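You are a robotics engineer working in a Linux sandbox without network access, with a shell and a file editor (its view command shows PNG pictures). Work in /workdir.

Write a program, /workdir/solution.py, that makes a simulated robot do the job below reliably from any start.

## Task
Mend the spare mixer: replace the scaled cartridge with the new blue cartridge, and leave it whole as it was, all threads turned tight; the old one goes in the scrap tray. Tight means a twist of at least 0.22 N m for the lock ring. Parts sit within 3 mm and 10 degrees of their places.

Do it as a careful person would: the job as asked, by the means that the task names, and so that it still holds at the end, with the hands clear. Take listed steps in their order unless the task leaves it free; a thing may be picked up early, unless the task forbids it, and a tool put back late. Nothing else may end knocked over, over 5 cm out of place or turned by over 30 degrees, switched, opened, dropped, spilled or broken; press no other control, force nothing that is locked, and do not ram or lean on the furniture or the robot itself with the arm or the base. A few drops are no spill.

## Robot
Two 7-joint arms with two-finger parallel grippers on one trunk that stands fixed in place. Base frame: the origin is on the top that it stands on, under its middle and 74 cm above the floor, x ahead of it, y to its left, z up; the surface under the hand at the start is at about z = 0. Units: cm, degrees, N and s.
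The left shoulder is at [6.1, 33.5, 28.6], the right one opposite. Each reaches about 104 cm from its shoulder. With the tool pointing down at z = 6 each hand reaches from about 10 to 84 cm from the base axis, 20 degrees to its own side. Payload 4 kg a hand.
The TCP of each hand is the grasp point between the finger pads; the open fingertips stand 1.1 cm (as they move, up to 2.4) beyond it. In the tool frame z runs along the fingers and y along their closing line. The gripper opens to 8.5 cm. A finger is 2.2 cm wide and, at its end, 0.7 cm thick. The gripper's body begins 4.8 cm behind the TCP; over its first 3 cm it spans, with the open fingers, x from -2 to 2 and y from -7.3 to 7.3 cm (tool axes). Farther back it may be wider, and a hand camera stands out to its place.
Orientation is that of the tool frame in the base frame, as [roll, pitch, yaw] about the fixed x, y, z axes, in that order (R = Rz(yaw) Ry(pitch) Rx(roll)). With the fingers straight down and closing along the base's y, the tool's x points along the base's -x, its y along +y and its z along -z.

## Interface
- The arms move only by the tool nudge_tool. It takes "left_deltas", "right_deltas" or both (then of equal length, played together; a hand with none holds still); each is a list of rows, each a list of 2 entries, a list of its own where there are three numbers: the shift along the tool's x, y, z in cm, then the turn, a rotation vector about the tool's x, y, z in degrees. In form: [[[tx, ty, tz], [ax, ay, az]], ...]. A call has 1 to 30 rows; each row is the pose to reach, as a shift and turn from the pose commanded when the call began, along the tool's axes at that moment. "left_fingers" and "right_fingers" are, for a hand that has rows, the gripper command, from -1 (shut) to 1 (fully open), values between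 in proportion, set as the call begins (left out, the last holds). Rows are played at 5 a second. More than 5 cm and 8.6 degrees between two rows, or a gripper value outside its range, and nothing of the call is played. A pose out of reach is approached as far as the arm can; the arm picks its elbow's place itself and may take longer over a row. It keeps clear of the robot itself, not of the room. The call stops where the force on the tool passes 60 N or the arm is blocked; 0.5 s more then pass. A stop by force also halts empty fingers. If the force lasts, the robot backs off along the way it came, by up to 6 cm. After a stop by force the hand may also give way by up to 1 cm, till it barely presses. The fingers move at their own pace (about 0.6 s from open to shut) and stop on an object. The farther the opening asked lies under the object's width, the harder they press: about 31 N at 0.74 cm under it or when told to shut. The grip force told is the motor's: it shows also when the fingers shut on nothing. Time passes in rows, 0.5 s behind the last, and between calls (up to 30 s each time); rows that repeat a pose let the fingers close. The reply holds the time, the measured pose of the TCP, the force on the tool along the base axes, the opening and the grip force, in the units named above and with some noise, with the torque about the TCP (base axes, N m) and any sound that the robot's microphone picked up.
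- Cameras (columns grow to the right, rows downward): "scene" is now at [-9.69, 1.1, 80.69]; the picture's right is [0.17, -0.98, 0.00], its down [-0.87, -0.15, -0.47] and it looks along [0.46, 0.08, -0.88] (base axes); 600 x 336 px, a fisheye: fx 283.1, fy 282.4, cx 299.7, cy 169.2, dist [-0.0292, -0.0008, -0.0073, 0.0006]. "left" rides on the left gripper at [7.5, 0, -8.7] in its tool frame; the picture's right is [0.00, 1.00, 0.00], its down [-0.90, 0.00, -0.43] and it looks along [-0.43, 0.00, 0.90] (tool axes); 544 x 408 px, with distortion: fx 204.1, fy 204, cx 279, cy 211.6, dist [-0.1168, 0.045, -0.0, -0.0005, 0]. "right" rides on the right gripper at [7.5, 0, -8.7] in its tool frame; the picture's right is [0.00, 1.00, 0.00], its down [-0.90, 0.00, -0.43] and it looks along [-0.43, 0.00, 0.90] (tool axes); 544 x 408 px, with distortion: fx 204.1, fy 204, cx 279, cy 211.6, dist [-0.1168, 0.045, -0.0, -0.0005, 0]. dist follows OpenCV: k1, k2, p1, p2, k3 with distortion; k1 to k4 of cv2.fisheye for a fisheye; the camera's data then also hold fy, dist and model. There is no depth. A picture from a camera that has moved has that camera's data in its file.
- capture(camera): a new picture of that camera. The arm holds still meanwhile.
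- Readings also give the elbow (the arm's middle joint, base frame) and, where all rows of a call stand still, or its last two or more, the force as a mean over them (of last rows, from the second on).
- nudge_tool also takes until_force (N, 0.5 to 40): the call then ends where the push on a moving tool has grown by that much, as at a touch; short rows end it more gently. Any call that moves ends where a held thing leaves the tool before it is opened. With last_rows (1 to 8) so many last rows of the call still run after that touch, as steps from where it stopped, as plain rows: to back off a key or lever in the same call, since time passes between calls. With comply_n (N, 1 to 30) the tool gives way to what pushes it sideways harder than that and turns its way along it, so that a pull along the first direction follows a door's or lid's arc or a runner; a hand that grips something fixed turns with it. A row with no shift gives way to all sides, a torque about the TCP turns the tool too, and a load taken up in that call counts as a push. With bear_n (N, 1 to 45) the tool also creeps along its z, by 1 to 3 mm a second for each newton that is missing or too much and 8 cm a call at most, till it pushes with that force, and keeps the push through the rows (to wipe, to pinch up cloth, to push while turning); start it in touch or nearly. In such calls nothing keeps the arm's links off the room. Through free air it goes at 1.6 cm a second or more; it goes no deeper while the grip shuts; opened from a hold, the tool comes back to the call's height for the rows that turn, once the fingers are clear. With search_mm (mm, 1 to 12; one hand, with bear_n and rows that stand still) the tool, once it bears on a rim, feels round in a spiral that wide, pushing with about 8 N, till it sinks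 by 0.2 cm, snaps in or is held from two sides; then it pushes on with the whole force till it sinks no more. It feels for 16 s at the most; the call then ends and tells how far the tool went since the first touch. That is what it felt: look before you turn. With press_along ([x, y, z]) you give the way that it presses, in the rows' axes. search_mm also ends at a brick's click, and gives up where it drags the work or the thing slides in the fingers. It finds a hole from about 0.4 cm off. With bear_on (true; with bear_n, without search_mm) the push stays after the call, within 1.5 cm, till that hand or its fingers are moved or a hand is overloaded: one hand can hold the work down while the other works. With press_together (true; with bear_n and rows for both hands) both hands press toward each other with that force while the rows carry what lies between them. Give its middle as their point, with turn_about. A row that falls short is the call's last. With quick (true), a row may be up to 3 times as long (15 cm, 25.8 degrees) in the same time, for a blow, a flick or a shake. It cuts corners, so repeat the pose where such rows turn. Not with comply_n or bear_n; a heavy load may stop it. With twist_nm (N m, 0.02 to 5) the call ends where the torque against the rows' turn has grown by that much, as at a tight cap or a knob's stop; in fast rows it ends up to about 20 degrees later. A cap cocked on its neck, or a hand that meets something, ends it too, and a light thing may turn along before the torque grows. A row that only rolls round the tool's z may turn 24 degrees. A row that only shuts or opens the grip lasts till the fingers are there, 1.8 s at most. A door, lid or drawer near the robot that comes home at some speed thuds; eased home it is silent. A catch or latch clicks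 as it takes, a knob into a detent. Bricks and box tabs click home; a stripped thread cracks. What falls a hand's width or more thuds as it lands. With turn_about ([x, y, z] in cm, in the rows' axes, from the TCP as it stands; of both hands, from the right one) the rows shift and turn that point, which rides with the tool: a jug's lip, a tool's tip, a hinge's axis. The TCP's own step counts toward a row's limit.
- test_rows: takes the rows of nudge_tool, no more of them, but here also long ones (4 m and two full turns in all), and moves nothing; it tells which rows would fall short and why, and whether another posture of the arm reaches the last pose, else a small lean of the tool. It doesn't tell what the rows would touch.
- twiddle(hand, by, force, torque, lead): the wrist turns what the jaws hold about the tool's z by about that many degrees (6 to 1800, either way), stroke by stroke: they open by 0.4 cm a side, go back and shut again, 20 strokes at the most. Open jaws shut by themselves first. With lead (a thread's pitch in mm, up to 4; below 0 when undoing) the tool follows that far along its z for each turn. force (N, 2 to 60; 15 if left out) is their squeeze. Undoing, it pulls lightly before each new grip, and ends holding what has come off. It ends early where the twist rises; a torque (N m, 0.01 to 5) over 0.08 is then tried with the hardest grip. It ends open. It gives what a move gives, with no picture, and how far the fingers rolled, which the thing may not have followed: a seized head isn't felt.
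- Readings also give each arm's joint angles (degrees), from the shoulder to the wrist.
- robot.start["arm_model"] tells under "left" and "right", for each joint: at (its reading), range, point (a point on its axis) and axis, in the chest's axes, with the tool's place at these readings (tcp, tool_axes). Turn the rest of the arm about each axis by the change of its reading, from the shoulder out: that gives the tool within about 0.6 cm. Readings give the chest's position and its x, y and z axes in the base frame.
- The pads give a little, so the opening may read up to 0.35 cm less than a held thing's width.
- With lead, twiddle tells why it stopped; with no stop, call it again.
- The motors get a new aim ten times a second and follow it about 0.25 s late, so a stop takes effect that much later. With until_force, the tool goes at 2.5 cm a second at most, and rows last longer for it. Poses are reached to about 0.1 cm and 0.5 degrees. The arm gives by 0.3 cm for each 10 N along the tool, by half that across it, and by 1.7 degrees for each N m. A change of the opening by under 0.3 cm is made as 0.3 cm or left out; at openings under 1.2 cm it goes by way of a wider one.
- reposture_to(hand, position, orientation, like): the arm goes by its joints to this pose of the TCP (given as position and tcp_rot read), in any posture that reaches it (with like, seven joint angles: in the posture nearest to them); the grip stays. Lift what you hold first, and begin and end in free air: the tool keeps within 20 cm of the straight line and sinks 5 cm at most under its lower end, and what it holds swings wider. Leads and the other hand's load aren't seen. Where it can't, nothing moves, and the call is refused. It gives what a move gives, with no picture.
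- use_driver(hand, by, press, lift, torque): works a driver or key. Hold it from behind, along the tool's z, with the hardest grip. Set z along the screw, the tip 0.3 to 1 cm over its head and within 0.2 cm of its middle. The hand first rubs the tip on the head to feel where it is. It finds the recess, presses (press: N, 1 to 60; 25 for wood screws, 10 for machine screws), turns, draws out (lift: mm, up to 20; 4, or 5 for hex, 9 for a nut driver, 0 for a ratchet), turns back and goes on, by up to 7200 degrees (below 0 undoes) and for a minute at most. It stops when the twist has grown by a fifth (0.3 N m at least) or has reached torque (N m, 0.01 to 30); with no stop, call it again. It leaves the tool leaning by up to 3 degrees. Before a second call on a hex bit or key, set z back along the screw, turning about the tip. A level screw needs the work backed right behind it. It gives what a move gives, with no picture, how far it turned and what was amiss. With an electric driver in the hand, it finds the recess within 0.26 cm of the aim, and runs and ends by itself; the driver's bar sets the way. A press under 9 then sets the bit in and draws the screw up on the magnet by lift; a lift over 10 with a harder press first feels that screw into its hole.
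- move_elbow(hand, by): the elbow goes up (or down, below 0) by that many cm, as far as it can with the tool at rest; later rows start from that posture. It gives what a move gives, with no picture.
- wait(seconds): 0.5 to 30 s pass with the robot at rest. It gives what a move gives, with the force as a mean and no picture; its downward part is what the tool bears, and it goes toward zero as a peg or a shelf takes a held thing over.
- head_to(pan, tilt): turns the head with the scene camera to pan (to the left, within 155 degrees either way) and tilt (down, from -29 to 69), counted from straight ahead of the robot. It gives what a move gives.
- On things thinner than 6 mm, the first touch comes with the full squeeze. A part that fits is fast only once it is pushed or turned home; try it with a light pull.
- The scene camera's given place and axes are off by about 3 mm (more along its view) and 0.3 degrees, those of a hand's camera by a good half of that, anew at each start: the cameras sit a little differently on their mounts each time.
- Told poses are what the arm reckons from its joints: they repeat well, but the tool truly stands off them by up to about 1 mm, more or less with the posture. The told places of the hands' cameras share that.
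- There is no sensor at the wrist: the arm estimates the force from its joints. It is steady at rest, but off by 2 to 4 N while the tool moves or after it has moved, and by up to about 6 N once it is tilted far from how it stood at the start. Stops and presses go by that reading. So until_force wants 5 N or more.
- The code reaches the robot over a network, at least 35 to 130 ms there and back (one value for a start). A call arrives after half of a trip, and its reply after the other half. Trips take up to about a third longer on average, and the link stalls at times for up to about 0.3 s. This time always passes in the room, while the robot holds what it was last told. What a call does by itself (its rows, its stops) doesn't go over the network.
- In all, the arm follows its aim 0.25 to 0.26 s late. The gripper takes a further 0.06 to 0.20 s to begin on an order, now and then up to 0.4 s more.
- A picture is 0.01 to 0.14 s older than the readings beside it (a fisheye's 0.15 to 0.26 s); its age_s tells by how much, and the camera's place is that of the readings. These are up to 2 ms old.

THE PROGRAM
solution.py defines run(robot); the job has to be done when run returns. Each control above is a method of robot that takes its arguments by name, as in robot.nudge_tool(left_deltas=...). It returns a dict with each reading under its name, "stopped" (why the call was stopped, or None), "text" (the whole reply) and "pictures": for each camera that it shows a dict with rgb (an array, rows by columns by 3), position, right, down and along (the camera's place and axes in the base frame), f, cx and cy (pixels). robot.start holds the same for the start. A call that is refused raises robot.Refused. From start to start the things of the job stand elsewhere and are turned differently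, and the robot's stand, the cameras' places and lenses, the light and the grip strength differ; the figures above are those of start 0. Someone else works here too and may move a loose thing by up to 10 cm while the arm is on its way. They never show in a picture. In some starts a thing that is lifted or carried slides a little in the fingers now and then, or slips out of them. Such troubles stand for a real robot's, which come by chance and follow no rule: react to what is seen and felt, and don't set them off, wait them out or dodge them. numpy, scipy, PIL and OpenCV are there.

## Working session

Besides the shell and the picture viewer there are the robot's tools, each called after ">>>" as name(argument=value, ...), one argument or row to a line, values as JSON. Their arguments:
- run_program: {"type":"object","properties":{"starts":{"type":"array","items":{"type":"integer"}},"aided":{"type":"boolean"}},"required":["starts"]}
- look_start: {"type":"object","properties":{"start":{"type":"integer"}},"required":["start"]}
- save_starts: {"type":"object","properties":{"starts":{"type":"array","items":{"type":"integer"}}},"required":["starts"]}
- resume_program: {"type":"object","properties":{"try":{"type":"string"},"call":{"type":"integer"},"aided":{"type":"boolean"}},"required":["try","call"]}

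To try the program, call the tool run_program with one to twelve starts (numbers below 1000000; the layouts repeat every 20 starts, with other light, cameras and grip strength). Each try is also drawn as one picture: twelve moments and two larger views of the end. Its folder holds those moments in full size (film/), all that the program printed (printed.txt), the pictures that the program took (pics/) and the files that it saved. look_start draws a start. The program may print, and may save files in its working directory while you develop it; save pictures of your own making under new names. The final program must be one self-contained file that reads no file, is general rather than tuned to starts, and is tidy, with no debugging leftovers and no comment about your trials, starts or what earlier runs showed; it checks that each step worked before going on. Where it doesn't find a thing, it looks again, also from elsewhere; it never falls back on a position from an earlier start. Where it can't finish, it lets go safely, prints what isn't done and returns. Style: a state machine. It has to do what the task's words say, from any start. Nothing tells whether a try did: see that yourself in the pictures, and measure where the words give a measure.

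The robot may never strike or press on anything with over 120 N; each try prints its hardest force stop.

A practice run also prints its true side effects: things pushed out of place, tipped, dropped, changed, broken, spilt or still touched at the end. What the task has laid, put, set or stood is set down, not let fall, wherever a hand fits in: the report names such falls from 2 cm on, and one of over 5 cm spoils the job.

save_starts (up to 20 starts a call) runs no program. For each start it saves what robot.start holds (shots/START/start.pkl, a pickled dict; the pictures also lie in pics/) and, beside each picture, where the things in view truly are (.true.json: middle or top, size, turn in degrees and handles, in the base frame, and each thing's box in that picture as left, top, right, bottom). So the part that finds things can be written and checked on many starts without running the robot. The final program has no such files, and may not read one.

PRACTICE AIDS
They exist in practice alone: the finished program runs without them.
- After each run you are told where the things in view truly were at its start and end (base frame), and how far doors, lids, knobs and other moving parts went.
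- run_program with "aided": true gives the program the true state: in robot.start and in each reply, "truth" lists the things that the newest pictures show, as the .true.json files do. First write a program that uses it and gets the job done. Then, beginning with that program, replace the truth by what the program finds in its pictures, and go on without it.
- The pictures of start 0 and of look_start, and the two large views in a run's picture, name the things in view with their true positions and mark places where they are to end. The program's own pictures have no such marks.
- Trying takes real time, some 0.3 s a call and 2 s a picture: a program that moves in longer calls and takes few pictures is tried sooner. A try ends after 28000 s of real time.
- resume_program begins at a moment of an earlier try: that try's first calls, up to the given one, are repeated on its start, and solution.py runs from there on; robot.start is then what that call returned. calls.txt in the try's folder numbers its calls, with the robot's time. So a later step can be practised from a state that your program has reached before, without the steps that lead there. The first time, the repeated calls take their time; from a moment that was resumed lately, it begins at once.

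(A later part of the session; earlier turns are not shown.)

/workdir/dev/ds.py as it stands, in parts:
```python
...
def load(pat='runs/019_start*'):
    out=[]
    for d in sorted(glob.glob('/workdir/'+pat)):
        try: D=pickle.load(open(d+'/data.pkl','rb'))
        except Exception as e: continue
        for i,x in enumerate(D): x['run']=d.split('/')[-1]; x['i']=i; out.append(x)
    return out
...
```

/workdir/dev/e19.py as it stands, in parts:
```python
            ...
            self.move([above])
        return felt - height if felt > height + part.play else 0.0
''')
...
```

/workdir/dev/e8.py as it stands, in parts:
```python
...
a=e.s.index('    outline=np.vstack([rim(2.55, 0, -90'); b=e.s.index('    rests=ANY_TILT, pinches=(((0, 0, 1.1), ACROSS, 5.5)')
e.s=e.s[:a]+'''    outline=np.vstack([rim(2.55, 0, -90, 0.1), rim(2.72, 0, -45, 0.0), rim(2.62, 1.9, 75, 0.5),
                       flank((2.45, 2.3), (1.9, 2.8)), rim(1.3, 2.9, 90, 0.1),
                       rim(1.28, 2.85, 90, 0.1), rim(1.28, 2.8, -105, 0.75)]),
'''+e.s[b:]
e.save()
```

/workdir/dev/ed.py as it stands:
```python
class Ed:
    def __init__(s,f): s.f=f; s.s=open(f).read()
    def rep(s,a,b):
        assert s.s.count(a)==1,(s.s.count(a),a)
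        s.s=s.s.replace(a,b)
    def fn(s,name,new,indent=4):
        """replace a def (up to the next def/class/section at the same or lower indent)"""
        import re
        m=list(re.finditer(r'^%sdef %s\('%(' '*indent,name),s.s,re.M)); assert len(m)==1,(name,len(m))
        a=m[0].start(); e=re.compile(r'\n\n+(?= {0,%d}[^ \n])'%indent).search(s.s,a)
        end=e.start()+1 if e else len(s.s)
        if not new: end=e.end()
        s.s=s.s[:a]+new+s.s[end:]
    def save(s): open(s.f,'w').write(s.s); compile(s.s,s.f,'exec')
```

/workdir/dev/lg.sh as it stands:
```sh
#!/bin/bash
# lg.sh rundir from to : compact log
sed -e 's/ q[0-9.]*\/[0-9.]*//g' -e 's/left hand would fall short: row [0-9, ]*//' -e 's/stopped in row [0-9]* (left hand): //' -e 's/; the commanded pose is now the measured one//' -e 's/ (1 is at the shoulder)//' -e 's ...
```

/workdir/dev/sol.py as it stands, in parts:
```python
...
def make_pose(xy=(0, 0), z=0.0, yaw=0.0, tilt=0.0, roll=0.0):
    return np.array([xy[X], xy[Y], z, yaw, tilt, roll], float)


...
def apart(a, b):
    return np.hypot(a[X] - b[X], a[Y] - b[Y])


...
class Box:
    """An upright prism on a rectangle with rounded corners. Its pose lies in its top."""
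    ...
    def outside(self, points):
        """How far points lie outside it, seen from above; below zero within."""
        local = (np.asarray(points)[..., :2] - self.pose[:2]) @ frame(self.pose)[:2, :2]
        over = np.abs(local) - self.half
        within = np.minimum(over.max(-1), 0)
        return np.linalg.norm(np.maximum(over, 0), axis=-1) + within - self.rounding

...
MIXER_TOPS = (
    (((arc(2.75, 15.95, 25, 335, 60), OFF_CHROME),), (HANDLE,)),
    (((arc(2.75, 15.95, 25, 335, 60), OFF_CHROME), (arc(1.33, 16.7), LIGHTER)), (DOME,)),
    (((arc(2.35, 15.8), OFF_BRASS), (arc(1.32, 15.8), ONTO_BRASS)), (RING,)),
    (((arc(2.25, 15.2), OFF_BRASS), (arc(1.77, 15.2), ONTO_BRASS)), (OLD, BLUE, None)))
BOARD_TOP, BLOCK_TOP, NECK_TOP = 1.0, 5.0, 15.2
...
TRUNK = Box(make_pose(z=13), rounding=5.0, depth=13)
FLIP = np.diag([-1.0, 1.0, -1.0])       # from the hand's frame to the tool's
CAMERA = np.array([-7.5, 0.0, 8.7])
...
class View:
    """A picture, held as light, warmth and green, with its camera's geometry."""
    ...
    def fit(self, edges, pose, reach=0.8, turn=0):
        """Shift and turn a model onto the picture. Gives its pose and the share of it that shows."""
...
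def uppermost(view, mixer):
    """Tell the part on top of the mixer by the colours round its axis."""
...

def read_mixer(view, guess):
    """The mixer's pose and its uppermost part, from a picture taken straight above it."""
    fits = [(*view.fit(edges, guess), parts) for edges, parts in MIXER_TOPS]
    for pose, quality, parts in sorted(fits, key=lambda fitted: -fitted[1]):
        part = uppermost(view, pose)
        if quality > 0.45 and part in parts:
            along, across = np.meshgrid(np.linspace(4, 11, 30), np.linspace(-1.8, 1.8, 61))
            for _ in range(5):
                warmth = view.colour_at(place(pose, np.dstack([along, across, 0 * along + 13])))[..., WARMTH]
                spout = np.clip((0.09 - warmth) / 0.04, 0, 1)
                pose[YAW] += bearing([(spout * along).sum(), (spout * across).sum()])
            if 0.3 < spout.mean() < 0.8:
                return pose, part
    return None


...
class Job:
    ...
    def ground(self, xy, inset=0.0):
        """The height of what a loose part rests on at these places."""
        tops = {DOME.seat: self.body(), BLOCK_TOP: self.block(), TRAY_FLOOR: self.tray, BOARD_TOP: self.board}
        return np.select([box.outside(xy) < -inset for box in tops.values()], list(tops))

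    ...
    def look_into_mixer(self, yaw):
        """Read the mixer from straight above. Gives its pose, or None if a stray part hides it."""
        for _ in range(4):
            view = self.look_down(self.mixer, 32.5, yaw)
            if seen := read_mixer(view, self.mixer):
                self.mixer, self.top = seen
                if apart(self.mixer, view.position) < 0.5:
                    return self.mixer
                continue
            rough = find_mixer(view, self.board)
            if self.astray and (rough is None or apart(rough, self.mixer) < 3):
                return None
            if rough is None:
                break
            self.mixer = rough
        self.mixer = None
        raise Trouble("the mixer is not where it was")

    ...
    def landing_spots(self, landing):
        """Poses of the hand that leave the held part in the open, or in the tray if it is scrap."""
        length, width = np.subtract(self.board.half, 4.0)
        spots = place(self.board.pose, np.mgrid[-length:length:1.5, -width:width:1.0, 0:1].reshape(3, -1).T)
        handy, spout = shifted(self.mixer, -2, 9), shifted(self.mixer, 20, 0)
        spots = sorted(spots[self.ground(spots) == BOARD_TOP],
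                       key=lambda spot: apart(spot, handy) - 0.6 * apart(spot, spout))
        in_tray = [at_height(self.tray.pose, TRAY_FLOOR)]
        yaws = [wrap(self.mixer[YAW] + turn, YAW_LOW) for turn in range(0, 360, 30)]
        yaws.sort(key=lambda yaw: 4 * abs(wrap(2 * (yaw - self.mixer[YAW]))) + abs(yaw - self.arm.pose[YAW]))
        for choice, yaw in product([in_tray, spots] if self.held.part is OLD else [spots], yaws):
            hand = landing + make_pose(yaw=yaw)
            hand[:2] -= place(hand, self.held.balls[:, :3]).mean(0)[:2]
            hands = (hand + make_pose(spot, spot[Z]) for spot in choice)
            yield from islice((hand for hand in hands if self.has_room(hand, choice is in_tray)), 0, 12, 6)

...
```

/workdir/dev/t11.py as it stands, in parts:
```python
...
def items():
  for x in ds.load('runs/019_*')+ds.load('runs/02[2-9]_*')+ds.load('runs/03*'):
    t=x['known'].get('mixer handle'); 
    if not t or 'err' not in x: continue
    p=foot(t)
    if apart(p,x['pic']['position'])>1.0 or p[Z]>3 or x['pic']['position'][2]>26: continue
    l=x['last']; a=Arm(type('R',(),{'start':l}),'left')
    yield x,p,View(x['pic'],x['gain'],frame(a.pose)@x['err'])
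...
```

```bash
cd /workdir/dev; sed -i 's/part.play/0.3/' e19.py; python3 e19.py && echo ok; grep -a "look_into_mixer" ../runs/043_start10/log.txt | head -2;  grep -a -A3 "INSPECT call 186" ../runs/042_start10/log.txt; cat > t26.py <<'E'
import sys; from ds import *; import sol; from sol import *
import collections
Q=collections.defaultdict(list)
for pat in ('runs/030*','runs/040*','runs/042*'):
  for x in load(pat):
    if x['state'] not in ('inspect',) or 'spare mixer' not in x['known']: continue
    l=x['last']; R=Rotation.from_euler('xyz',l['left_tcp_rot'],degrees=True).as_matrix()@FLIP
    v=View(x['pic'],x['gain'],R@x['err'])
    t=x['known']['spare mixer']; g=make_pose(np.array(t['centre'][:2])+4.87*np.array([np.cos(np.radians(t['yaw'])),np.sin(np.radians(t['yaw']))]),0,90)
    if apart(g,v.position)>1: continue
    fits=[(*v.fit(e,g),p) for e,p in MIXER_TOPS]
    r=None
    for pose,q,parts in sorted(fits,key=lambda f:-f[1]):
        part=uppermost(v,pose)
        if q>0.45 and part in parts: r=(part.name if part else 'none',q,apart(pose,g)); break
    if r: Q[r[0]].append((round(r[1],2),round(r[2],2),x['run'],x['call']))
for k,v in Q.items(): v.sort(); print(k,len(v),v[:5], 'maxerr',max(v,key=lambda a:a[1]))
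E
export OMP_NUM_THREADS=1 OPENBLAS_NUM_THREADS=1; time python3 t26.py
```

```text
ok
 q0.27/0.29 q0.23/0.35 q0.21/0.20 q0.57/0.05   look_into_mixer [30.12  3.45  0.   88.87  0.    0.  ] scaled cartridge err [0.02 0.02] -1.1 tilt 0
INSPECT call 186 t 294.3 None
 q0.30/0.29 q0.18/0.38 q0.23/0.19 q0.45/0.06  ## inspect: the mixer is not where it was
RECOVER call 189 t 296.1 None
SURVEY call 193 t 301.3 None
handle 24 [(np.float64(0.82), np.float64(0.1), '042_start14', 16), (np.float64(0.85), np.float64(0.04), '042_start10', 19), (np.float64(0.87), np.float64(0.05), '040_start15', 1089), (np.float64(0.87), np.float64(0.1), '040_start14', 16), (np.float64(0.87), np.float64(0.12), '040_start7', 621)] maxerr (np.float64(0.88), np.float64(0.14), '040_start14', 666)
dome cover 53 [(np.float64(0.82), np.float64(0.06), '040_start14', 31), (np.float64(0.82), np.float64(0.07), '042_start15', 131), (np.float64(0.83), np.float64(0.07), '042_start14', 34), (np.float64(0.86), np.float64(0.03), '042_start15', 230), (np.float64(0.86), np.float64(0.13), '040_start14', 632)] maxerr (np.float64(0.9), np.float64(0.14), '040_start14', 622)
lock ring 28 [(np.float64(0.61), np.float64(0.26), '040_start15', 904), (np.float64(0.69), np.float64(0.2), '040_start15', 907), (np.float64(0.71), np.float64(0.04), '040_start14', 253), (np.float64(0.71), np.float64(0.05), '042_start14', 171), (np.float64(0.73), np.float64(0.02), '040_start15', 366)] maxerr (np.float64(0.61), np.float64(0.26), '040_start15', 904)
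scaled cartridge 33 [(np.float64(0.73), np.float64(0.05), '042_start14', 413), (np.float64(0.74), np.float64(0.04), '042_start14', 632), (np.float64(0.76), np.float64(0.04), '042_start10', 142), (np.float64(0.76), np.float64(0.04), '042_start14', 222), (np.float64(0.77), np.float64(0.05), '040_start12', 438)] maxerr (np.float64(0.91), np.float64(0.12), '042_start13', 216)
none 21 [(np.float64(0.72), np.float64(0.1), '040_start7', 290), (np.float64(0.74), np.float64(0.07), '040_start14', 451), (np.float64(0.74), np.float64(0.08), '040_start7', 384), (np.float64(0.76), np.float64(0.01), '040_start15', 567), (np.float64(0.76), np.float64(0.04), '040_start12', 495)] maxerr (np.float64(0.77), np.float64(0.11), '040_start7', 296)
blue cartridge 17 [(np.float64(0.73), np.float64(0.1), '040_start7', 442), (np.float64(0.74), np.float64(0.02), '040_start15', 865), (np.float64(0.74), np.float64(0.07), '040_start15', 618), (np.float64(0.75), np.float64(0.02), '040_start15', 587), (np.float64(0.75), np.float64(0.06), '040_start15', 743)] maxerr (np.float64(0.73), np.float64(0.1), '040_start7', 442)
real	0m10.534s
user	0m8.689s
sys	0m1.329s
```

```bash
cd /workdir/dev; cat > e21.py <<'E'
from ed import Ed
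e=Ed('sol.py')
e.rep("def read_mixer(view, guess):","def read_mixer(view, guess, least):")
e.rep("if quality > 0.45 and part in parts:","if quality > least and part in parts:")
e.rep("read_mixer(view, self.mixer):","read_mixer(view, self.mixer, least=0.62 if self.astray else 0.45):")
e.save()
E
python3 e21.py; python3 sr.py 042 9 | cut -c1-150 | grep -v "survey: the mixer" | head -90
```

```text
== 042_start1 END 659 1124.3 [
    PUT_@22 INJECT handle [-1.8 -1.5 24.2] -> [90, 90, 19]
    PUT_@184 INJECT dome cover [-0.0 -0.0 21.4] -> []
   PUT_@250 INJECT lock ring [-1.3 -3.9 23.5]
   RETR@265 search lock ring [ 33.7 -13.7 2.6 299.3 0.6 -178.9] TRUE [[33.7, -13.7, 1.9], -34.0, 180]
   RETR@265 grab lock ring [ 33.1 -13.4 3.4 -30.3 -30.2 0.1 ] [ 0.1 -0.0 -1.0] 4.8
   RETR@265 release [41.9 19.6 7.3 89.8 49.6 -0.5 ]
   RETR@311 search lock ring [ 38.8 15.9 3.4 -44.0 89.1 48.3 ] TRUE [[38.8, 15.1, 3.5], -1.0, 90]
   RETR@311 grab lock ring [38.7 15.4 4.7 87.7 15.1 0.4 ] [ 0.8 0. -1.1] 4.8
   RETR@311 release [ 27.9 -21.4 9.1 89.2 14.2 0. ]
   RETR@357 search lock ring [ 27.1 -21.9 3.4 6.9 80.1 97.2] TRUE [[27.1, -22.8, 3.5], 0.0, 90]
   RETR@357 grab lock ring [ 27.1 -22.8 4.8 89.8 0.1 0. ] [ 0.8 -0. -1.4] 4.8
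   ... 11 RETR@411 search lock ring [ 24.9 -2.1 0.9 224.5 -0.5 0.2] TRUE [[24.9, -2.1, 1.9], 126.0, 0]
    PUT_@447 INJECT scaled cartridge [ 0.9 -3.3 25.7 -> [83]
== 042_start9 END 508 693.4 [(
    PUT_@25 INJECT handle [-2.1 -1.9 24.2] -> [19]
    PUT_@78 INJECT dome cover [ 0.0 -0.0 21.5] -> []
    PUT_@146 INJECT lock ring [-1.0 -2.1 23.5] -> [180, 90, 0]
   PUT_@309 INJECT scaled cartridge [ 0.1 -0.6 25.6]
   INSP@317 ## inspect: the mixer is not where it was
   LEAV@504 ## Not done: scaled cartridge, blue cartridge, lock ring, dome cover, handle not in place.
== 042_start10 END 377 481.8 [(
    PUT_@22 INJECT handle [-0.8 -0.7 24.2] -> [19]
    PUT_@71 INJECT dome cover [ 0.0 0.0 23.7] -> []
    PUT_@130 INJECT lock ring [-0.6 -0.9 23.5] -> [0]
   PUT_@178 INJECT scaled cartridge [ 0.4 -1.6 25.6]
   INSP@186 ## inspect: the mixer is not where it was
   LEAV@373 ## Not done: scaled cartridge, blue cartridge, lock ring, dome cover, handle not in place.
== 042_start13 END 539 767.3 [(
    PUT_@25 INJECT handle [-0.9 -0.8 24.2] -> [176, 19]
    PUT_@140 INJECT dome cover [-0.0 0.0 23.1] -> []
   PUT_@201 INJECT lock ring [-1.2 -2.0 23.5]
   RETR@216 search lock ring [ 33.2 -19.4 4.2 204.6 32.2 -165.1] TRUE [[33.7, -19.6, 3.1], -20.0, 144]
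   RETR@216 grab lock ring [ 32.4 -19.5 4.0 184.2 67.9 -0. ] [-0.4 -0.0 -0.6] 4.9
   RETR@216 release [ 44.2 18.8 6.4 239. -57.3 0.2 ]
   RETR@259 search lock ring [ 42.3 15.0 3.7 151.3 86.7 -89.7] TRUE [[42.0, 14.3, 3.5], -29.0, 90]
   RETR@259 grab lock ring [ 42. 14.3 5.1 241.1 -0.1 0.3 ] [-0.8 -0. -1.4] 4.7
   RETR@259 ## retrieve: the hand falls short
   RETR@303 search lock ring [40.9 23.6 1.2 19.4 -0.7 -0.0] TRUE [[41.0, 23.6, 1.9], 131.0, 0]
   PUT_@340 INJECT scaled cartridge [ 0.1 -0.5 25.6 ]
   INSP@348 ## inspect: the mixer is not where it was
   LEAV@535 ## Not done: scaled cartridge, blue cartridge, lock ring, dome cover, handle not in place.
== 042_start14 END 843 1047.7 [
    PUT_@22 INJECT handle [-0.4 -0.3 24.1] -> [23, 19]
    PUT_@142 INJECT dome cover [-0.0 -0.0 22.6] -> []
   PUT_@206 INJECT lock ring [ 3.1 1.3 23.5]
   RETR@222 search lock ring [ 38.2 -5.8 2.9 -0.2 0.0 177.2] TRUE [[38.2, -6.0, 1.9], -107.0, 180]
   RETR@222 grab lock ring [ 38.8 -5.8 3.4 179.9 -30. -0.2 ] [ 0.3 -0.0 -0.7] 4.8
   RETR@222 release [ 17.5 14.5 7.4 238.5 49.7 -0.2 ]
   RETR@265 search lock ring [ 17.5 18.7 3.5 -31.6 77.3 -91.8] TRUE [[17.8, 19.5, 3.5], -30.0, 90]
   RETR@265 grab lock ring [ 18.4 20.2 4.6 240. -45. 0. ] [ 0.5 0. -2.0] 4.8
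   RETR@265 !! STOP 329 512.9 [23.9, 21.6, 14.1] the held thing left the tool
   RETR@339 search lock ring [ 24.3 24.7 2.7 89.8 24.1 179.1] TRUE [[24.3, 24.4, 1.8], 20.0, 156]
   RETR@339 ## retrieve: the fingers hold 0.0 cm, not 4.9
   ... 16 RETR@602 search lock ring [20.0 -6.7 1.0 96.8 -4.0 -5.4] TRUE [[19.9, -6.9, 1.9], 108.0, 0]
   PUT_@641 INJECT scaled cartridge [ 0.1 -0.5 25.6]
   INSP@649 ## inspect: the mixer is not where it was
   LEAV@839 ## Not done: scaled cartridge, blue cartridge, lock ring, dome cover, handle not in place.
== 042_start15 END 376 502.8 [(
   PUT_@25 INJECT handle [-0.4 -0.3 24.1]
   RETR@37 search handle [ 18.9 23.8 1.2 301.3 10.0 34.6] TRUE [[20.1, 20.3, 1.6], 122.0, 36]
   RETR@37 ## retrieve: nothing is felt under the hand
   RETR@131 search handle [ 18.5 23.7 0.8 301.2 9.9 22.3] TRUE [[20.0, 20.3, 1.5], 122.0, 29]
   RETR@131 grab handle [ 18.1 22.5 3.5 266.9 30. 0.1 ] [ 0.4 0.2 -2.8] 3.6
   RETR@131 release [ 24.5 -0.9 8.9 269.4 9.2 -0.1 ]
   RETR@197 search handle [ 24.7 -0.1 1.5 299.6 17.4 -4.9] TRUE [[26.7, -3.3, 1.9], 120.0, 19]
   PUT_@233 INJECT dome cover [-0.5 -1. 23.7]
   SQUA@245 ## square_up: the dome cover sits askew on the mixer
   SQUA@269 ## square_up: the dome cover sits askew on the mixer
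   SQUA@289 ## square_up: the dome cover sits askew on the mixer
   SQUA@313 ## square_up: the dome cover sits askew on the mixer
   SQUA@336 ## square_up: the dome cover sits askew on the mixer
   SQUA@356 ## square_up: the dome cover sits askew on the mixer
   LEAV@372 ## Not done: scaled cartridge, blue cartridge, lock ring, dome cover, handle not in place.
```

```bash
cd /workdir/dev; ./lg.sh 042_start13 1 3000 170 | grep -A14 "search lock ring \[ 42.3"; echo; ./lg.sh 042_start14 1 3000 170 | grep -A30 "search lock ring \[ 17.5" | grep -v -E "look_into|INSPECT|stands_r"; echo; ./lg.sh 042_start15 1 3000 170 | grep -A20 "search handle \[ 18.9" | head -20
```

```text
 search lock ring [ 42.39 15.09 3.76 151.3 86.76 -89.75] TRUE [[42.0, 14.3, 3.5], -29.0, 90]
 stands_ready False
 grab lock ring [ 42. 14.35 5.18 241.1 -0.1 0.3 ] [-0.86 -0. -1.42] 4.79
 !! INHAND 485.4 lock ring [-0.03 -0.06 0.02] tilt 35 [28.8, -15.3, 23.4] op 4.79
 !! INHAND 488.0 lock ring [ 0.06 0.01 -0.02] tilt 30 [26.0, -18.5, 14.1] op 4.79
 ## retrieve: the hand falls short
RECOVER call 291 t 488.0 scaled cartridge
 touch 4.25 lowest 1.44 true-believed [ -0.6 1.06 -0.09 -163.51 0.17] off axis 
 !! MOVED 510.0 lock ring [40.7, 24.2, 3.3] 132.0 -> [41.0, 23.6, 1.9] 131.0 0
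 release [ 43.24 19.37 6.33 119.5 -60.2 -0.2 ]
INSPECT call 299 t 511.1 scaled cartridge
 look_into_mixer [35.05 -1.38 0. 89.34 0. 0. ] scaled cartridge err [-0.05 0.09] -0.7 tilt 0
RETRIEVE call 303 t 517.1 scaled cartridge
 fallen lock ring [40.97 23.65 1.22 19.42 -0.71 -0.07] 0.353 3.0
 search lock ring [40.97 23.65 1.22 19.42 -0.71 -0.07] TRUE [[41.0, 23.6, 1.9], 131.0, 0]

 search lock ring [ 17.5 18.7 3.57 -31.62 77.36 -91.86] TRUE [[17.8, 19.5, 3.5], -30.0, 90]
 unreachable (row 3: joint 1, 7 at its end; short by 2.9 cm and 14.0 degrees; another posture 
    (+3)
 grab lock ring [ 18.47 20.23 4.63 240. -45. 0. ] [ 0.55 0. -2.04] 4.85
 unreachable (row 5: joint 4 at its end; short by 0.6 cm and 22.0 degrees; another pos
    (+8)
 !! STOP 329 512.9 [23.9, 21.62, 14.13] the held thing left the tool
 heard 512.9 thud
 !! INHAND 512.9 lock ring [ 7.89 -0.37 8.03] tilt 156 [24.3, 24.4, 1.8] op 0.0
 ## retrieve: the lock ring has slipped
RECOVER call 329 t 512.9 scaled cartridge
 straighten [-78.3, -50.1, -78.2, 83.2, -50.4, 103.5, -81.9] -> [-117.9, -17.8, -170.8, 84.6, -2.8, 77.8, -125.3] 3.8 ['left hand out of reach, approached as far as the a
RETRIEVE call 339 t 532.1 scaled cartridge
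 unreachable (row 3: joint 4 at its end; short by 3.1 cm and 0.0 degrees; another posture of the arm reach
    (+34)
 fallen lock ring [ 24.34 24.76 2.71 89.86 24.18 179.14] 0.407 2.5
 search lock ring [ 24.34 24.76 2.71 89.86 24.18 179.14] TRUE [[24.3, 24.4, 1.8], 20.0, 156]
 unreachable (row 4: joint 4 at its end; short by 0.9 cm and 0.0 degrees; another posture of the arm
    (+4)
 !! MOVED 573.0 lock ring [24.3, 24.4, 1.8] 20.0 -> [19.7, 27.4, 0.9] 30.0 180
 !! MOVED 576.0 lock ring [19.7, 27.4, 0.9] 30.0 -> [18.3, 27.9, 0.9] 30.0 180
 ## retrieve: the fingers hold 0.0 cm, not 4.9
RECOVER call 402 t 577.8 scaled cartridge
 straighten [-78.6, -49.8, -78.5, 83.0, -50.3, 103.4, -127.4] -> [-99.6, -20.7, -143.7, 83.7, -12.4, 79.5, -161.6] 3.0 ['left hand out of reach, approached as far as the 
RETRIEVE call 413 t 597.3 scaled cartridge

 search handle [ 18.94 23.8 1.22 301.34 10.05 34.65] TRUE [[20.1, 20.3, 1.6], 122.0, 36]
 stands_ready False
 unreachable (row 3: joint 4 at its end; short by 2.0 cm and 14.0 degrees; another posture of the
    (+40)
 ## retrieve: nothing is felt under the hand
RECOVER call 121 t 104.8 dome cover
INSPECT call 125 t 111.6 dome cover
 straighten [-115.8, -9.3, -145.1, 97.3, -5.7, 75.2, 121.5] -> [26.0, 7.8, -14.0, 98.0, 1.8, 74.3, 19.7] 8.1 []
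 look_into_mixer [35.03 8.5 0. 89.44 0. 0. ] dome cover err [-0.07 -0.03] -0.6 tilt 0
RETRIEVE call 131 t 124.5 dome cover
 unreachable (row 3: joint 4 at its end; short by 7.0 cm and 0.0 degrees; another posture of the arm re
    (+16)
 fallen handle [ 18.51 23.7 0.86 301.26 9.94 22.37] 0.183 3.4
 search handle [ 18.51 23.7 0.86 301.26 9.94 22.37] TRUE [[20.0, 20.3, 1.5], 122.0, 29]
 measure handle None
 stands_ready False
 unreachable (row 1: joint 4 at its end; short by 3.6 cm and 17.0 degrees; another posture of 
    (+3)
 grab handle [ 18.17 22.59 3.56 266.9 30. 0.1 ] [ 0.4 0.25 -2.87] 3.6
 !! INHAND 193.6 mixer handle [ 0.03 0.05 -0.06] tilt 8 [26.5, -3.0, 7.7] op 3.43
```

View /workdir/runs/042_start15/film.png

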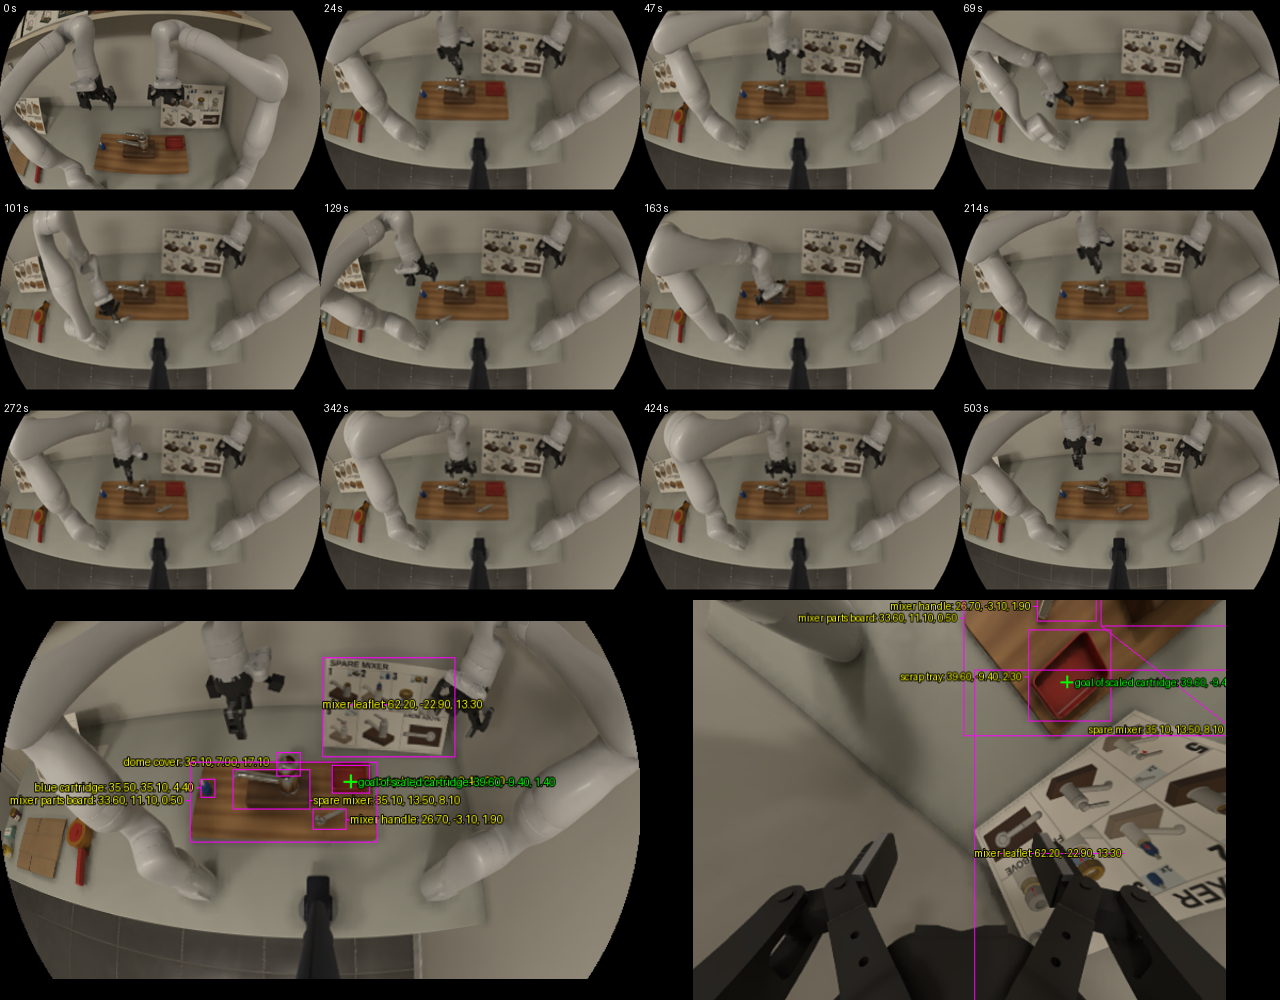

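```bash
cd /workdir/dev; cat > e22.py <<'E'
from ed import Ed
e=Ed('sol.py')
e.rep('''        spots = sorted(spots[self.ground(spots) == BOARD_TOP],
''','''        spots = sorted(spots[(self.ground(spots) == BOARD_TOP) & (TOO_NEAR.outside(spots) > 0)],
''')
e.rep('''FLIP = np.diag''','''TOO_NEAR = Box(make_pose((6.1, 33.5)), rounding=27.0)   # round the shoulder, where the arm is cramped
FLIP = np.diag''')
e.save()
E
python3 e22.py; python3 res.py 042_start10 OLD None
```

```text
(no output)
```

>>> resume_program(
  try="042_start10",
  call=186,
  aided=true,
)

```text
start 10: the program ran to its end; ended at 370 s after 49 calls; force stops 0; side effects: none; picture: runs/046_start10/film.png
truly, at the start (base frame, cm): blue cartridge middle [30.0, 28.0, 4.4], turned -21.0 degrees; dome cover middle [30.1, 3.5, 15.3], turned -90.0 degrees; mixer handle middle [30.1, 6.9, 18.5], turned -90.0 degrees; mixer scrap top [34.6, -14.5, 1.4], turned -90.0 degrees; mixer leaflet middle [56.1, -14.1, 13.3], turned -96.0 degrees; scrap tray middle [34.6, -14.5, 2.3], turned -90.0 degrees; spare mixer middle [30.1, 8.4, 8.1], turned -90.0 degrees; mixer parts board middle [28.6, 6.0, 0.5], turned -90.0 degrees
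truly, at the end (base frame, cm): blue cartridge middle [30.0, 28.0, 4.4], turned -21.0 degrees; lock ring middle [24.6, -7.4, 1.9], turned -34.0 degrees; dome cover middle [18.4, -6.6, 2.5], turned -90.0 degrees; mixer handle middle [18.9, 3.9, 1.9], turned 86.0 degrees; scaled cartridge middle [34.3, -15.0, 4.8], turned -64.0 degrees; mixer scrap top [34.6, -14.5, 1.4], turned -90.0 degrees; spare mixer middle [30.1, 8.3, 8.1], turned -90.0 degrees; mixer parts board middle [28.6, 6.0, 0.5], turned -90.0 degrees; scrap tray middle [34.6, -14.5, 2.3], turned -90.0 degrees; mixer leaflet middle [56.1, -14.1, 13.3], turned -96.0 degrees
Not done: blue cartridge, lock ring, dome cover, handle not in place.
```

```bash
cd /workdir/dev; ./lg.sh 046_start10 1 30 200; (cat sol.py wrap.py prep_inject.py; echo "DROP=(4.2,7); FINE=0.4; SEED=5") > ../solution.py
```

```text
INSPECT call 0 t 294.3 None
 look_into_mixer None None
LIFT_OFF call 3 t 296.1 None
 fallen scaled cartridge [30.64 1.88 15.32 47.98 -1.85 0.53] 0.22 4.1
 perch mid [30.49 1.66 18.71] lean 2.0 TRUE [[30.6, 1.7, 18.6], -90.0, 0]
 grab scaled cartridge [ 30.52 1.77 18.96 243.1 0. 0. ] [-0.16 -0. -3.65] 3.47
 touch 5.2 lowest 1.05 true-believed [ 0.04 -0.05 -0.14 41.79 1.19] off axis 
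 release [ 34.2 -14.66 9.69 269.2 -1.8 0.4 ]
INSPECT call 34 t 351.0 None
 look_into_mixer [30.11 3.45 0. 88.79 0. 0. ] None err [0.01 0.02] -1.2 tilt 0
SCRAP call 38 t 358.6 None
INSPECT call 41 t 361.1 None
 look_into_mixer [30.1 3.45 0. 89.08 0. 0. ] None err [0. 0.02] -0.9 tilt 0
LEAVE call 44 t 363.7 None
 ## Not done: blue cartridge, lock ring, dome cover, handle not in place.
END 49 370.0 [('blue cartridge', [30.0, 28.0, 4.4], -21.0, 0), ('lock ring', [24.6, -7.4, 1.9], -34.0, 0), ('dome cover', [18.4, -6.6, 2.5], -90.0, 0), ('mixer handle', [18.9, 3.9, 1.9], 86.0, 19), ('
```

>>> run_program(
  starts=[3,4,6,11,15,16,18,19],
  aided=true,
)

```text
start 3: the program ran to its end; ended at 1190 s after 735 calls; force stops 0; side effects: mixer ring was dropped, not set down; mixer lever was dropped, not set down; mixer worn was dropped, not set down; mixer cartridge was dropped, not set down; picture: runs/047_start3/film.png
truly, at the start (base frame, cm): blue cartridge middle [34.8, 23.9, 4.4], turned 114.0 degrees; dome cover middle [35.1, -1.5, 15.3], turned -90.0 degrees; mixer handle middle [35.1, 1.9, 18.5], turned -90.0 degrees; mixer scrap top [39.6, -19.5, 1.4], turned -90.0 degrees; spare mixer middle [35.1, 3.4, 8.1], turned -90.0 degrees; mixer parts board middle [33.6, 1.0, 0.5], turned -90.0 degrees; tidy tray middle [56.6, -14.0, 78.2], turned -90.0 degrees; tidy parts board middle [59.1, -14.0, 78.7], turned -90.0 degrees; scrap tray middle [39.6, -19.5, 2.3], turned -90.0 degrees; sponge cradle middle [53.1, -34.0, 79.1], turned -95.0 degrees; mixer leaflet middle [61.1, -18.0, 13.3], turned -90.0 degrees
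truly, at the end (base frame, cm): dome cover middle [35.1, -1.5, 15.3], turned -107.0 degrees; mixer handle middle [35.1, 1.9, 18.5], turned -90.0 degrees; scaled cartridge middle [39.0, -19.0, 3.1], turned -180.0 degrees; mixer scrap top [39.7, -19.6, 1.4], turned -90.0 degrees; spare mixer middle [35.1, 3.4, 8.1], turned -90.0 degrees; mixer parts board middle [33.6, 1.0, 0.5], turned -90.0 degrees; scrap tray middle [39.7, -19.6, 2.3], turned -90.0 degrees; mixer leaflet middle [61.1, -18.0, 13.3], turned -90.0 degrees
put_away: the handle has slipped
put_away: the dome cover has slipped
put_away: the lock ring has slipped
put_away: the scaled cartridge has slipped
put_on: the blue cartridge has slipped
put_on: the handle has slipped
The mixer is mended.

start 4: the program ran to its end; ended at 1042 s after 792 calls; force stops 0; side effects: mixer ring on the floor; mixer lever was dropped, not set down; mixer worn was dropped, not set down; mixer ring was dropped, not set down; picture: runs/047_start4/film.png
truly, at the start (base frame, cm): blue cartridge middle [28.3, 18.4, 4.4], turned 142.0 degrees; dome cover middle [30.1, -6.5, 15.3], turned -90.0 degrees; mixer handle middle [30.1, -3.1, 18.5], turned -90.0 degrees; mixer scrap top [34.6, -24.5, 1.4], turned -90.0 degrees; scrap tray middle [34.6, -24.5, 2.3], turned -90.0 degrees; spare mixer middle [30.1, -1.6, 8.1], turned -90.0 degrees; mixer leaflet middle [56.2, -25.6, 13.3], turned -95.0 degrees; mixer parts board middle [28.6, -4.0, 0.5], turned -90.0 degrees; tidy parts board middle [54.1, -19.0, 78.7], turned -90.0 degrees
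truly, at the end (base frame, cm): blue cartridge middle [30.1, -6.6, 15.2], turned -91.0 degrees; lock ring middle [-27.4, -61.4, -71.5], turned -168.0 degrees; dome cover middle [20.6, -24.3, 2.5], turned -56.0 degrees; mixer handle middle [18.4, -14.2, 1.9], turned 118.0 degrees; scaled cartridge middle [35.1, -24.7, 4.4], turned -88.0 degrees; mixer scrap top [39.8, -24.6, 1.4], turned -32.0 degrees; mixer leaflet middle [56.2, -25.6, 13.3], turned -95.0 degrees; spare mixer middle [30.1, -1.6, 8.1], turned -90.0 degrees; scrap tray middle [39.8, -24.6, 2.3], turned -32.0 degrees; mixer parts board middle [28.6, -4.0, 0.5], turned -90.0 degrees
put_away: the handle has slipped
retrieve: the handle has slipped
put_away: the dome cover has slipped
put_away: the lock ring has slipped
put_away: the scaled cartridge has slipped
put_on: the lock ring has slipped
retrieve: the lock ring is not to be seen
retrieve: the lock ring is not to be seen
retrieve: the lock ring is not to be seen
retrieve: the lock ring is not to be seen
retrieve: the lock ring is not to be seen
retrieve: the lock ring is not to be seen
Not done: lock ring, dome cover, handle not in place.

start 6: the program ran to its end; ended at 1944 s after 1129 calls; force stops 0; side effects: mixer cartridge is still touched; mixer worn was dropped, not set down; mixer ring was dropped, not set down; mixer lever was dropped, not set down; mixer cartridge was dropped, not set down; picture: runs/047_start6/film.png
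truly, at the start (base frame, cm): blue cartridge middle [28.0, 23.4, 4.4], turned 165.0 degrees; dome cover middle [30.1, -1.5, 15.3], turned -90.0 degrees; mixer handle middle [30.1, 1.9, 18.5], turned -90.0 degrees; mixer scrap top [34.6, -19.5, 1.4], turned -90.0 degrees; mixer leaflet middle [55.7, -32.7, 13.3], turned -87.0 degrees; scrap tray middle [34.6, -19.5, 2.3], turned -90.0 degrees; spare mixer middle [30.1, 3.4, 8.1], turned -90.0 degrees; tidy parts board middle [54.1, -14.0, 78.7], turned -90.0 degrees; mixer parts board middle [28.6, 1.0, 0.5], turned -90.0 degrees; tidy tray middle [51.6, -14.0, 78.2], turned -90.0 degrees; sponge cradle middle [48.1, -34.0, 79.1], turned -95.0 degrees
truly, at the end (base frame, cm): blue cartridge middle [22.9, 18.0, 7.5], turned -168.0 degrees; lock ring middle [26.4, -13.4, 1.9], turned 73.0 degrees; dome cover middle [36.9, 21.9, 2.5], turned -90.0 degrees; mixer handle middle [20.8, -16.4, 1.9], turned 145.0 degrees; scaled cartridge middle [34.5, -20.0, 3.1], turned -1.0 degrees; mixer scrap top [34.6, -19.6, 1.4], turned -90.0 degrees; spare mixer middle [30.1, 3.3, 8.1], turned -90.0 degrees; mixer parts board middle [28.6, 1.0, 0.5], turned -90.0 degrees; mixer leaflet middle [55.7, -32.7, 13.3], turned -87.0 degrees; scrap tray middle [34.6, -19.6, 2.3], turned -90.0 degrees
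put_away: the handle has slipped
put_away: the dome cover has slipped
put_away: the lock ring has slipped
put_away: the scaled cartridge has slipped
put_on: the blue cartridge has slipped
retrieve: there is no room for the blue cartridge
recover: there is no room for the blue cartridge
recover: there is no room for the blue cartridge
recover: there is no room for the blue cartridge
recover: there is no room for the blue cartridge
recover: there is no room for the blue cartridge
leave: there is no room for the blue cartridge
Not done: blue cartridge, lock ring, dome cover, handle not in place.

start 11: the program ran to its end; ended at 411 s after 1218 calls; force stops 0; side effects: none; picture: runs/047_start11/film.png
truly, at the start (base frame, cm): blue cartridge middle [33.0, 21.6, 4.4], turned 98.0 degrees; dome cover middle [35.1, -1.5, 15.3], turned -90.0 degrees; mixer handle middle [35.1, 1.9, 18.5], turned -90.0 degrees; mixer scrap top [39.6, -19.5, 1.4], turned -90.0 degrees; spare mixer middle [35.1, 3.4, 8.1], turned -90.0 degrees; scrap tray middle [39.6, -19.5, 2.3], turned -90.0 degrees; mixer parts board middle [33.6, 1.0, 0.5], turned -90.0 degrees; mixer leaflet middle [61.1, -23.2, 13.3], turned -95.0 degrees
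truly, at the end (base frame, cm): blue cartridge middle [33.0, 21.6, 4.4], turned 98.0 degrees; dome cover middle [35.1, -1.5, 15.3], turned -90.0 degrees; mixer handle middle [9.9, 14.3, 1.1], turned -24.0 degrees; scaled cartridge middle [35.1, -1.6, 15.2], turned -90.0 degrees; mixer scrap top [39.6, -19.5, 1.4], turned -90.0 degrees; scrap tray middle [39.6, -19.5, 2.3], turned -90.0 degrees; mixer leaflet middle [61.1, -23.2, 13.3], turned -95.0 degrees
put_away: the handle has slipped
retrieve: the handle is not to be seen
retrieve: the handle is not to be seen
inspect: no place to look from is in reach
inspect: no place to look from is in reach
inspect: no place to look from is in reach
inspect: no place to look from is in reach
inspect: no place to look from is in reach
inspect: no place to look from is in reach
Not done: scaled cartridge, blue cartridge, lock ring, dome cover, handle not in place.

start 15: the program ran to its end; ended at 1120 s after 782 calls; force stops 0; side effects: mixer lever was dropped, not set down; mixer cartridge was dropped, not set down; mixer worn was dropped, not set down; mixer ring was dropped, not set down; picture: runs/047_start15/film.png
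truly, at the start (base frame, cm): blue cartridge middle [35.5, 35.0, 4.4], turned 178.0 degrees; dome cover middle [35.1, 8.5, 15.3], turned -90.0 degrees; mixer handle middle [35.1, 11.9, 18.5], turned -90.0 degrees; mixer scrap top [39.6, -9.5, 1.4], turned -90.0 degrees; spare mixer middle [35.1, 13.4, 8.1], turned -90.0 degrees; scrap tray middle [39.6, -9.5, 2.3], turned -90.0 degrees; mixer parts board middle [33.6, 11.0, 0.5], turned -90.0 degrees; mixer leaflet middle [62.2, -22.9, 13.3], turned -93.0 degrees; tidy tray middle [56.6, -4.0, 78.2], turned -90.0 degrees; tidy parts board middle [59.1, -4.0, 78.7], turned -90.0 degrees
truly, at the end (base frame, cm): dome cover middle [35.1, 8.5, 15.3], turned -47.0 degrees; mixer handle middle [35.1, 11.8, 18.5], turned -91.0 degrees; scaled cartridge middle [39.8, -10.3, 3.1], turned 0.0 degrees; mixer scrap top [39.7, -9.9, 1.4], turned -90.0 degrees; spare mixer middle [35.1, 13.3, 8.1], turned -90.0 degrees; mixer parts board middle [33.6, 11.0, 0.5], turned -90.0 degrees; mixer leaflet middle [62.2, -22.9, 13.3], turned -93.0 degrees; scrap tray middle [39.7, -9.9, 2.3], turned -90.0 degrees
put_away: the handle has slipped
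put_away: the dome cover has slipped
put_away: the lock ring has slipped
put_away: the scaled cartridge has slipped
put_on: the blue cartridge has slipped
The mixer is mended.

start 16: the program ran to its end; ended at 741 s after 530 calls; force stops 0; side effects: none; picture: runs/047_start16/film.png
truly, at the start (base frame, cm): blue cartridge middle [35.3, 21.2, 4.4], turned -25.0 degrees; dome cover middle [35.1, -6.5, 15.3], turned -90.0 degrees; mixer handle middle [35.1, -3.1, 18.5], turned -90.0 degrees; mixer scrap top [39.6, -24.5, 1.4], turned -90.0 degrees; mixer leaflet middle [61.9, -24.2, 13.3], turned -90.0 degrees; scrap tray middle [39.6, -24.5, 2.3], turned -90.0 degrees; spare mixer middle [35.1, -1.6, 8.1], turned -90.0 degrees; mixer parts board middle [33.6, -4.0, 0.5], turned -90.0 degrees; tidy parts board middle [59.1, -19.0, 78.7], turned -90.0 degrees; tidy tray middle [56.6, -19.0, 78.2], turned -90.0 degrees
truly, at the end (base frame, cm): blue cartridge middle [35.3, 21.2, 4.4], turned -25.0 degrees; lock ring middle [52.3, -62.7, 2.4], turned 135.0 degrees; dome cover middle [24.7, -17.5, 2.5], turned -38.0 degrees; mixer handle middle [26.4, 9.6, 1.9], turned -138.0 degrees; scaled cartridge middle [35.1, -6.6, 15.2], turned -90.0 degrees; mixer scrap top [39.7, -24.5, 1.4], turned -89.0 degrees; mixer leaflet middle [61.9, -24.2, 13.3], turned -90.0 degrees; spare mixer middle [35.1, -1.6, 8.1], turned -90.0 degrees; scrap tray middle [39.7, -24.5, 2.3], turned -89.0 degrees; mixer parts board middle [33.6, -4.0, 0.5], turned -90.0 degrees; tidy parts board middle [59.1, -19.0, 78.7], turned -90.0 degrees
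put_away: the handle has slipped
put_away: the dome cover has slipped
put_away: the lock ring has slipped
retrieve: the lock ring is not to be seen
retrieve: the lock ring is not to be seen
retrieve: the lock ring is not to be seen
retrieve: the lock ring is not to be seen
retrieve: the lock ring is not to be seen
retrieve: the lock ring is not to be seen
Not done: scaled cartridge, blue cartridge, lock ring, dome cover, handle not in place.

start 18: the program ran to its end; ended at 1177 s after 819 calls; force stops 0; side effects: mixer worn was dropped, not set down; picture: runs/047_start18/film.png
truly, at the start (base frame, cm): blue cartridge middle [25.2, 15.7, 4.4], turned -150.0 degrees; dome cover middle [30.1, -6.5, 15.3], turned -90.0 degrees; mixer handle middle [30.1, -3.1, 18.5], turned -90.0 degrees; mixer scrap top [34.6, -24.5, 1.4], turned -90.0 degrees; scrap tray middle [34.6, -24.5, 2.3], turned -90.0 degrees; mixer leaflet middle [55.3, -38.5, 13.3], turned -85.0 degrees; spare mixer middle [30.1, -1.6, 8.1], turned -90.0 degrees; mixer parts board middle [28.6, -4.0, 0.5], turned -90.0 degrees; tidy parts board middle [54.1, -19.0, 78.7], turned -90.0 degrees; tidy tray middle [51.6, -19.0, 78.2], turned -90.0 degrees
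truly, at the end (base frame, cm): blue cartridge middle [25.2, 15.7, 4.4], turned -150.0 degrees; lock ring middle [25.3, -18.4, 1.9], turned 92.0 degrees; dome cover middle [20.0, -17.6, 2.5], turned -28.0 degrees; mixer handle middle [17.8, 3.5, 1.9], turned 71.0 degrees; scaled cartridge middle [29.0, -16.2, 2.8], turned 29.0 degrees; mixer scrap top [36.5, -24.7, 1.4], turned -83.0 degrees; spare mixer middle [30.1, -1.6, 8.1], turned -90.0 degrees; mixer leaflet middle [55.3, -38.5, 13.3], turned -85.0 degrees; scrap tray middle [36.5, -24.7, 2.3], turned -83.0 degrees; mixer parts board middle [28.6, -4.0, 0.5], turned -90.0 degrees
put_away: the handle has slipped
put_away: the dome cover has slipped
put_away: the lock ring has slipped
put_away: the scaled cartridge has slipped
retrieve: the scaled cartridge is not to be seen
retrieve: the scaled cartridge is not to be seen
retrieve: the scaled cartridge is not to be seen
retrieve: the scaled cartridge is not to be seen
retrieve: the scaled cartridge is not to be seen
retrieve: the scaled cartridge is not to be seen
Not done: scaled cartridge, blue cartridge, lock ring, dome cover, handle not in place.

start 19: the program ran to its end; ended at 476 s after 375 calls; force stops 0; side effects: none; picture: runs/047_start19/film.png
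truly, at the start (base frame, cm): blue cartridge middle [37.0, 25.5, 4.4], turned -17.0 degrees; dome cover middle [35.1, -1.5, 15.3], turned -90.0 degrees; mixer handle middle [35.1, 1.9, 18.5], turned -90.0 degrees; mixer scrap top [39.6, -19.5, 1.4], turned -90.0 degrees; spare mixer middle [35.1, 3.4, 8.1], turned -90.0 degrees; scrap tray middle [39.6, -19.5, 2.3], turned -90.0 degrees; tidy tray middle [56.6, -14.0, 78.2], turned -90.0 degrees; mixer parts board middle [33.6, 1.0, 0.5], turned -90.0 degrees; tidy parts board middle [59.1, -14.0, 78.7], turned -90.0 degrees; mixer leaflet middle [61.1, -27.1, 13.3], turned -90.0 degrees
truly, at the end (base frame, cm): blue cartridge middle [37.0, 25.5, 4.4], turned -17.0 degrees; lock ring middle [27.5, -51.1, 0.9], turned 40.0 degrees; dome cover middle [25.1, -11.1, 2.5], turned -91.0 degrees; mixer handle middle [21.7, -0.6, 1.9], turned -114.0 degrees; scaled cartridge middle [35.1, -1.6, 15.2], turned -90.0 degrees; mixer scrap top [39.6, -19.5, 1.4], turned -90.0 degrees; spare mixer middle [35.1, 3.3, 8.1], turned -90.0 degrees; mixer leaflet middle [61.1, -27.1, 13.3], turned -90.0 degrees; scrap tray middle [39.6, -19.5, 2.3], turned -90.0 degrees; mixer parts board middle [33.6, 1.0, 0.5], turned -90.0 degrees
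put_away: the handle has slipped
put_away: the dome cover has slipped
put_away: the lock ring has slipped
retrieve: the lock ring is not to be seen
retrieve: the lock ring is not to be seen
retrieve: the lock ring is not to be seen
retrieve: the lock ring is not to be seen
retrieve: the lock ring is not to be seen
retrieve: the lock ring is not to be seen
Not done: scaled cartridge, blue cartridge, lock ring, dome cover, handle not in place.
```

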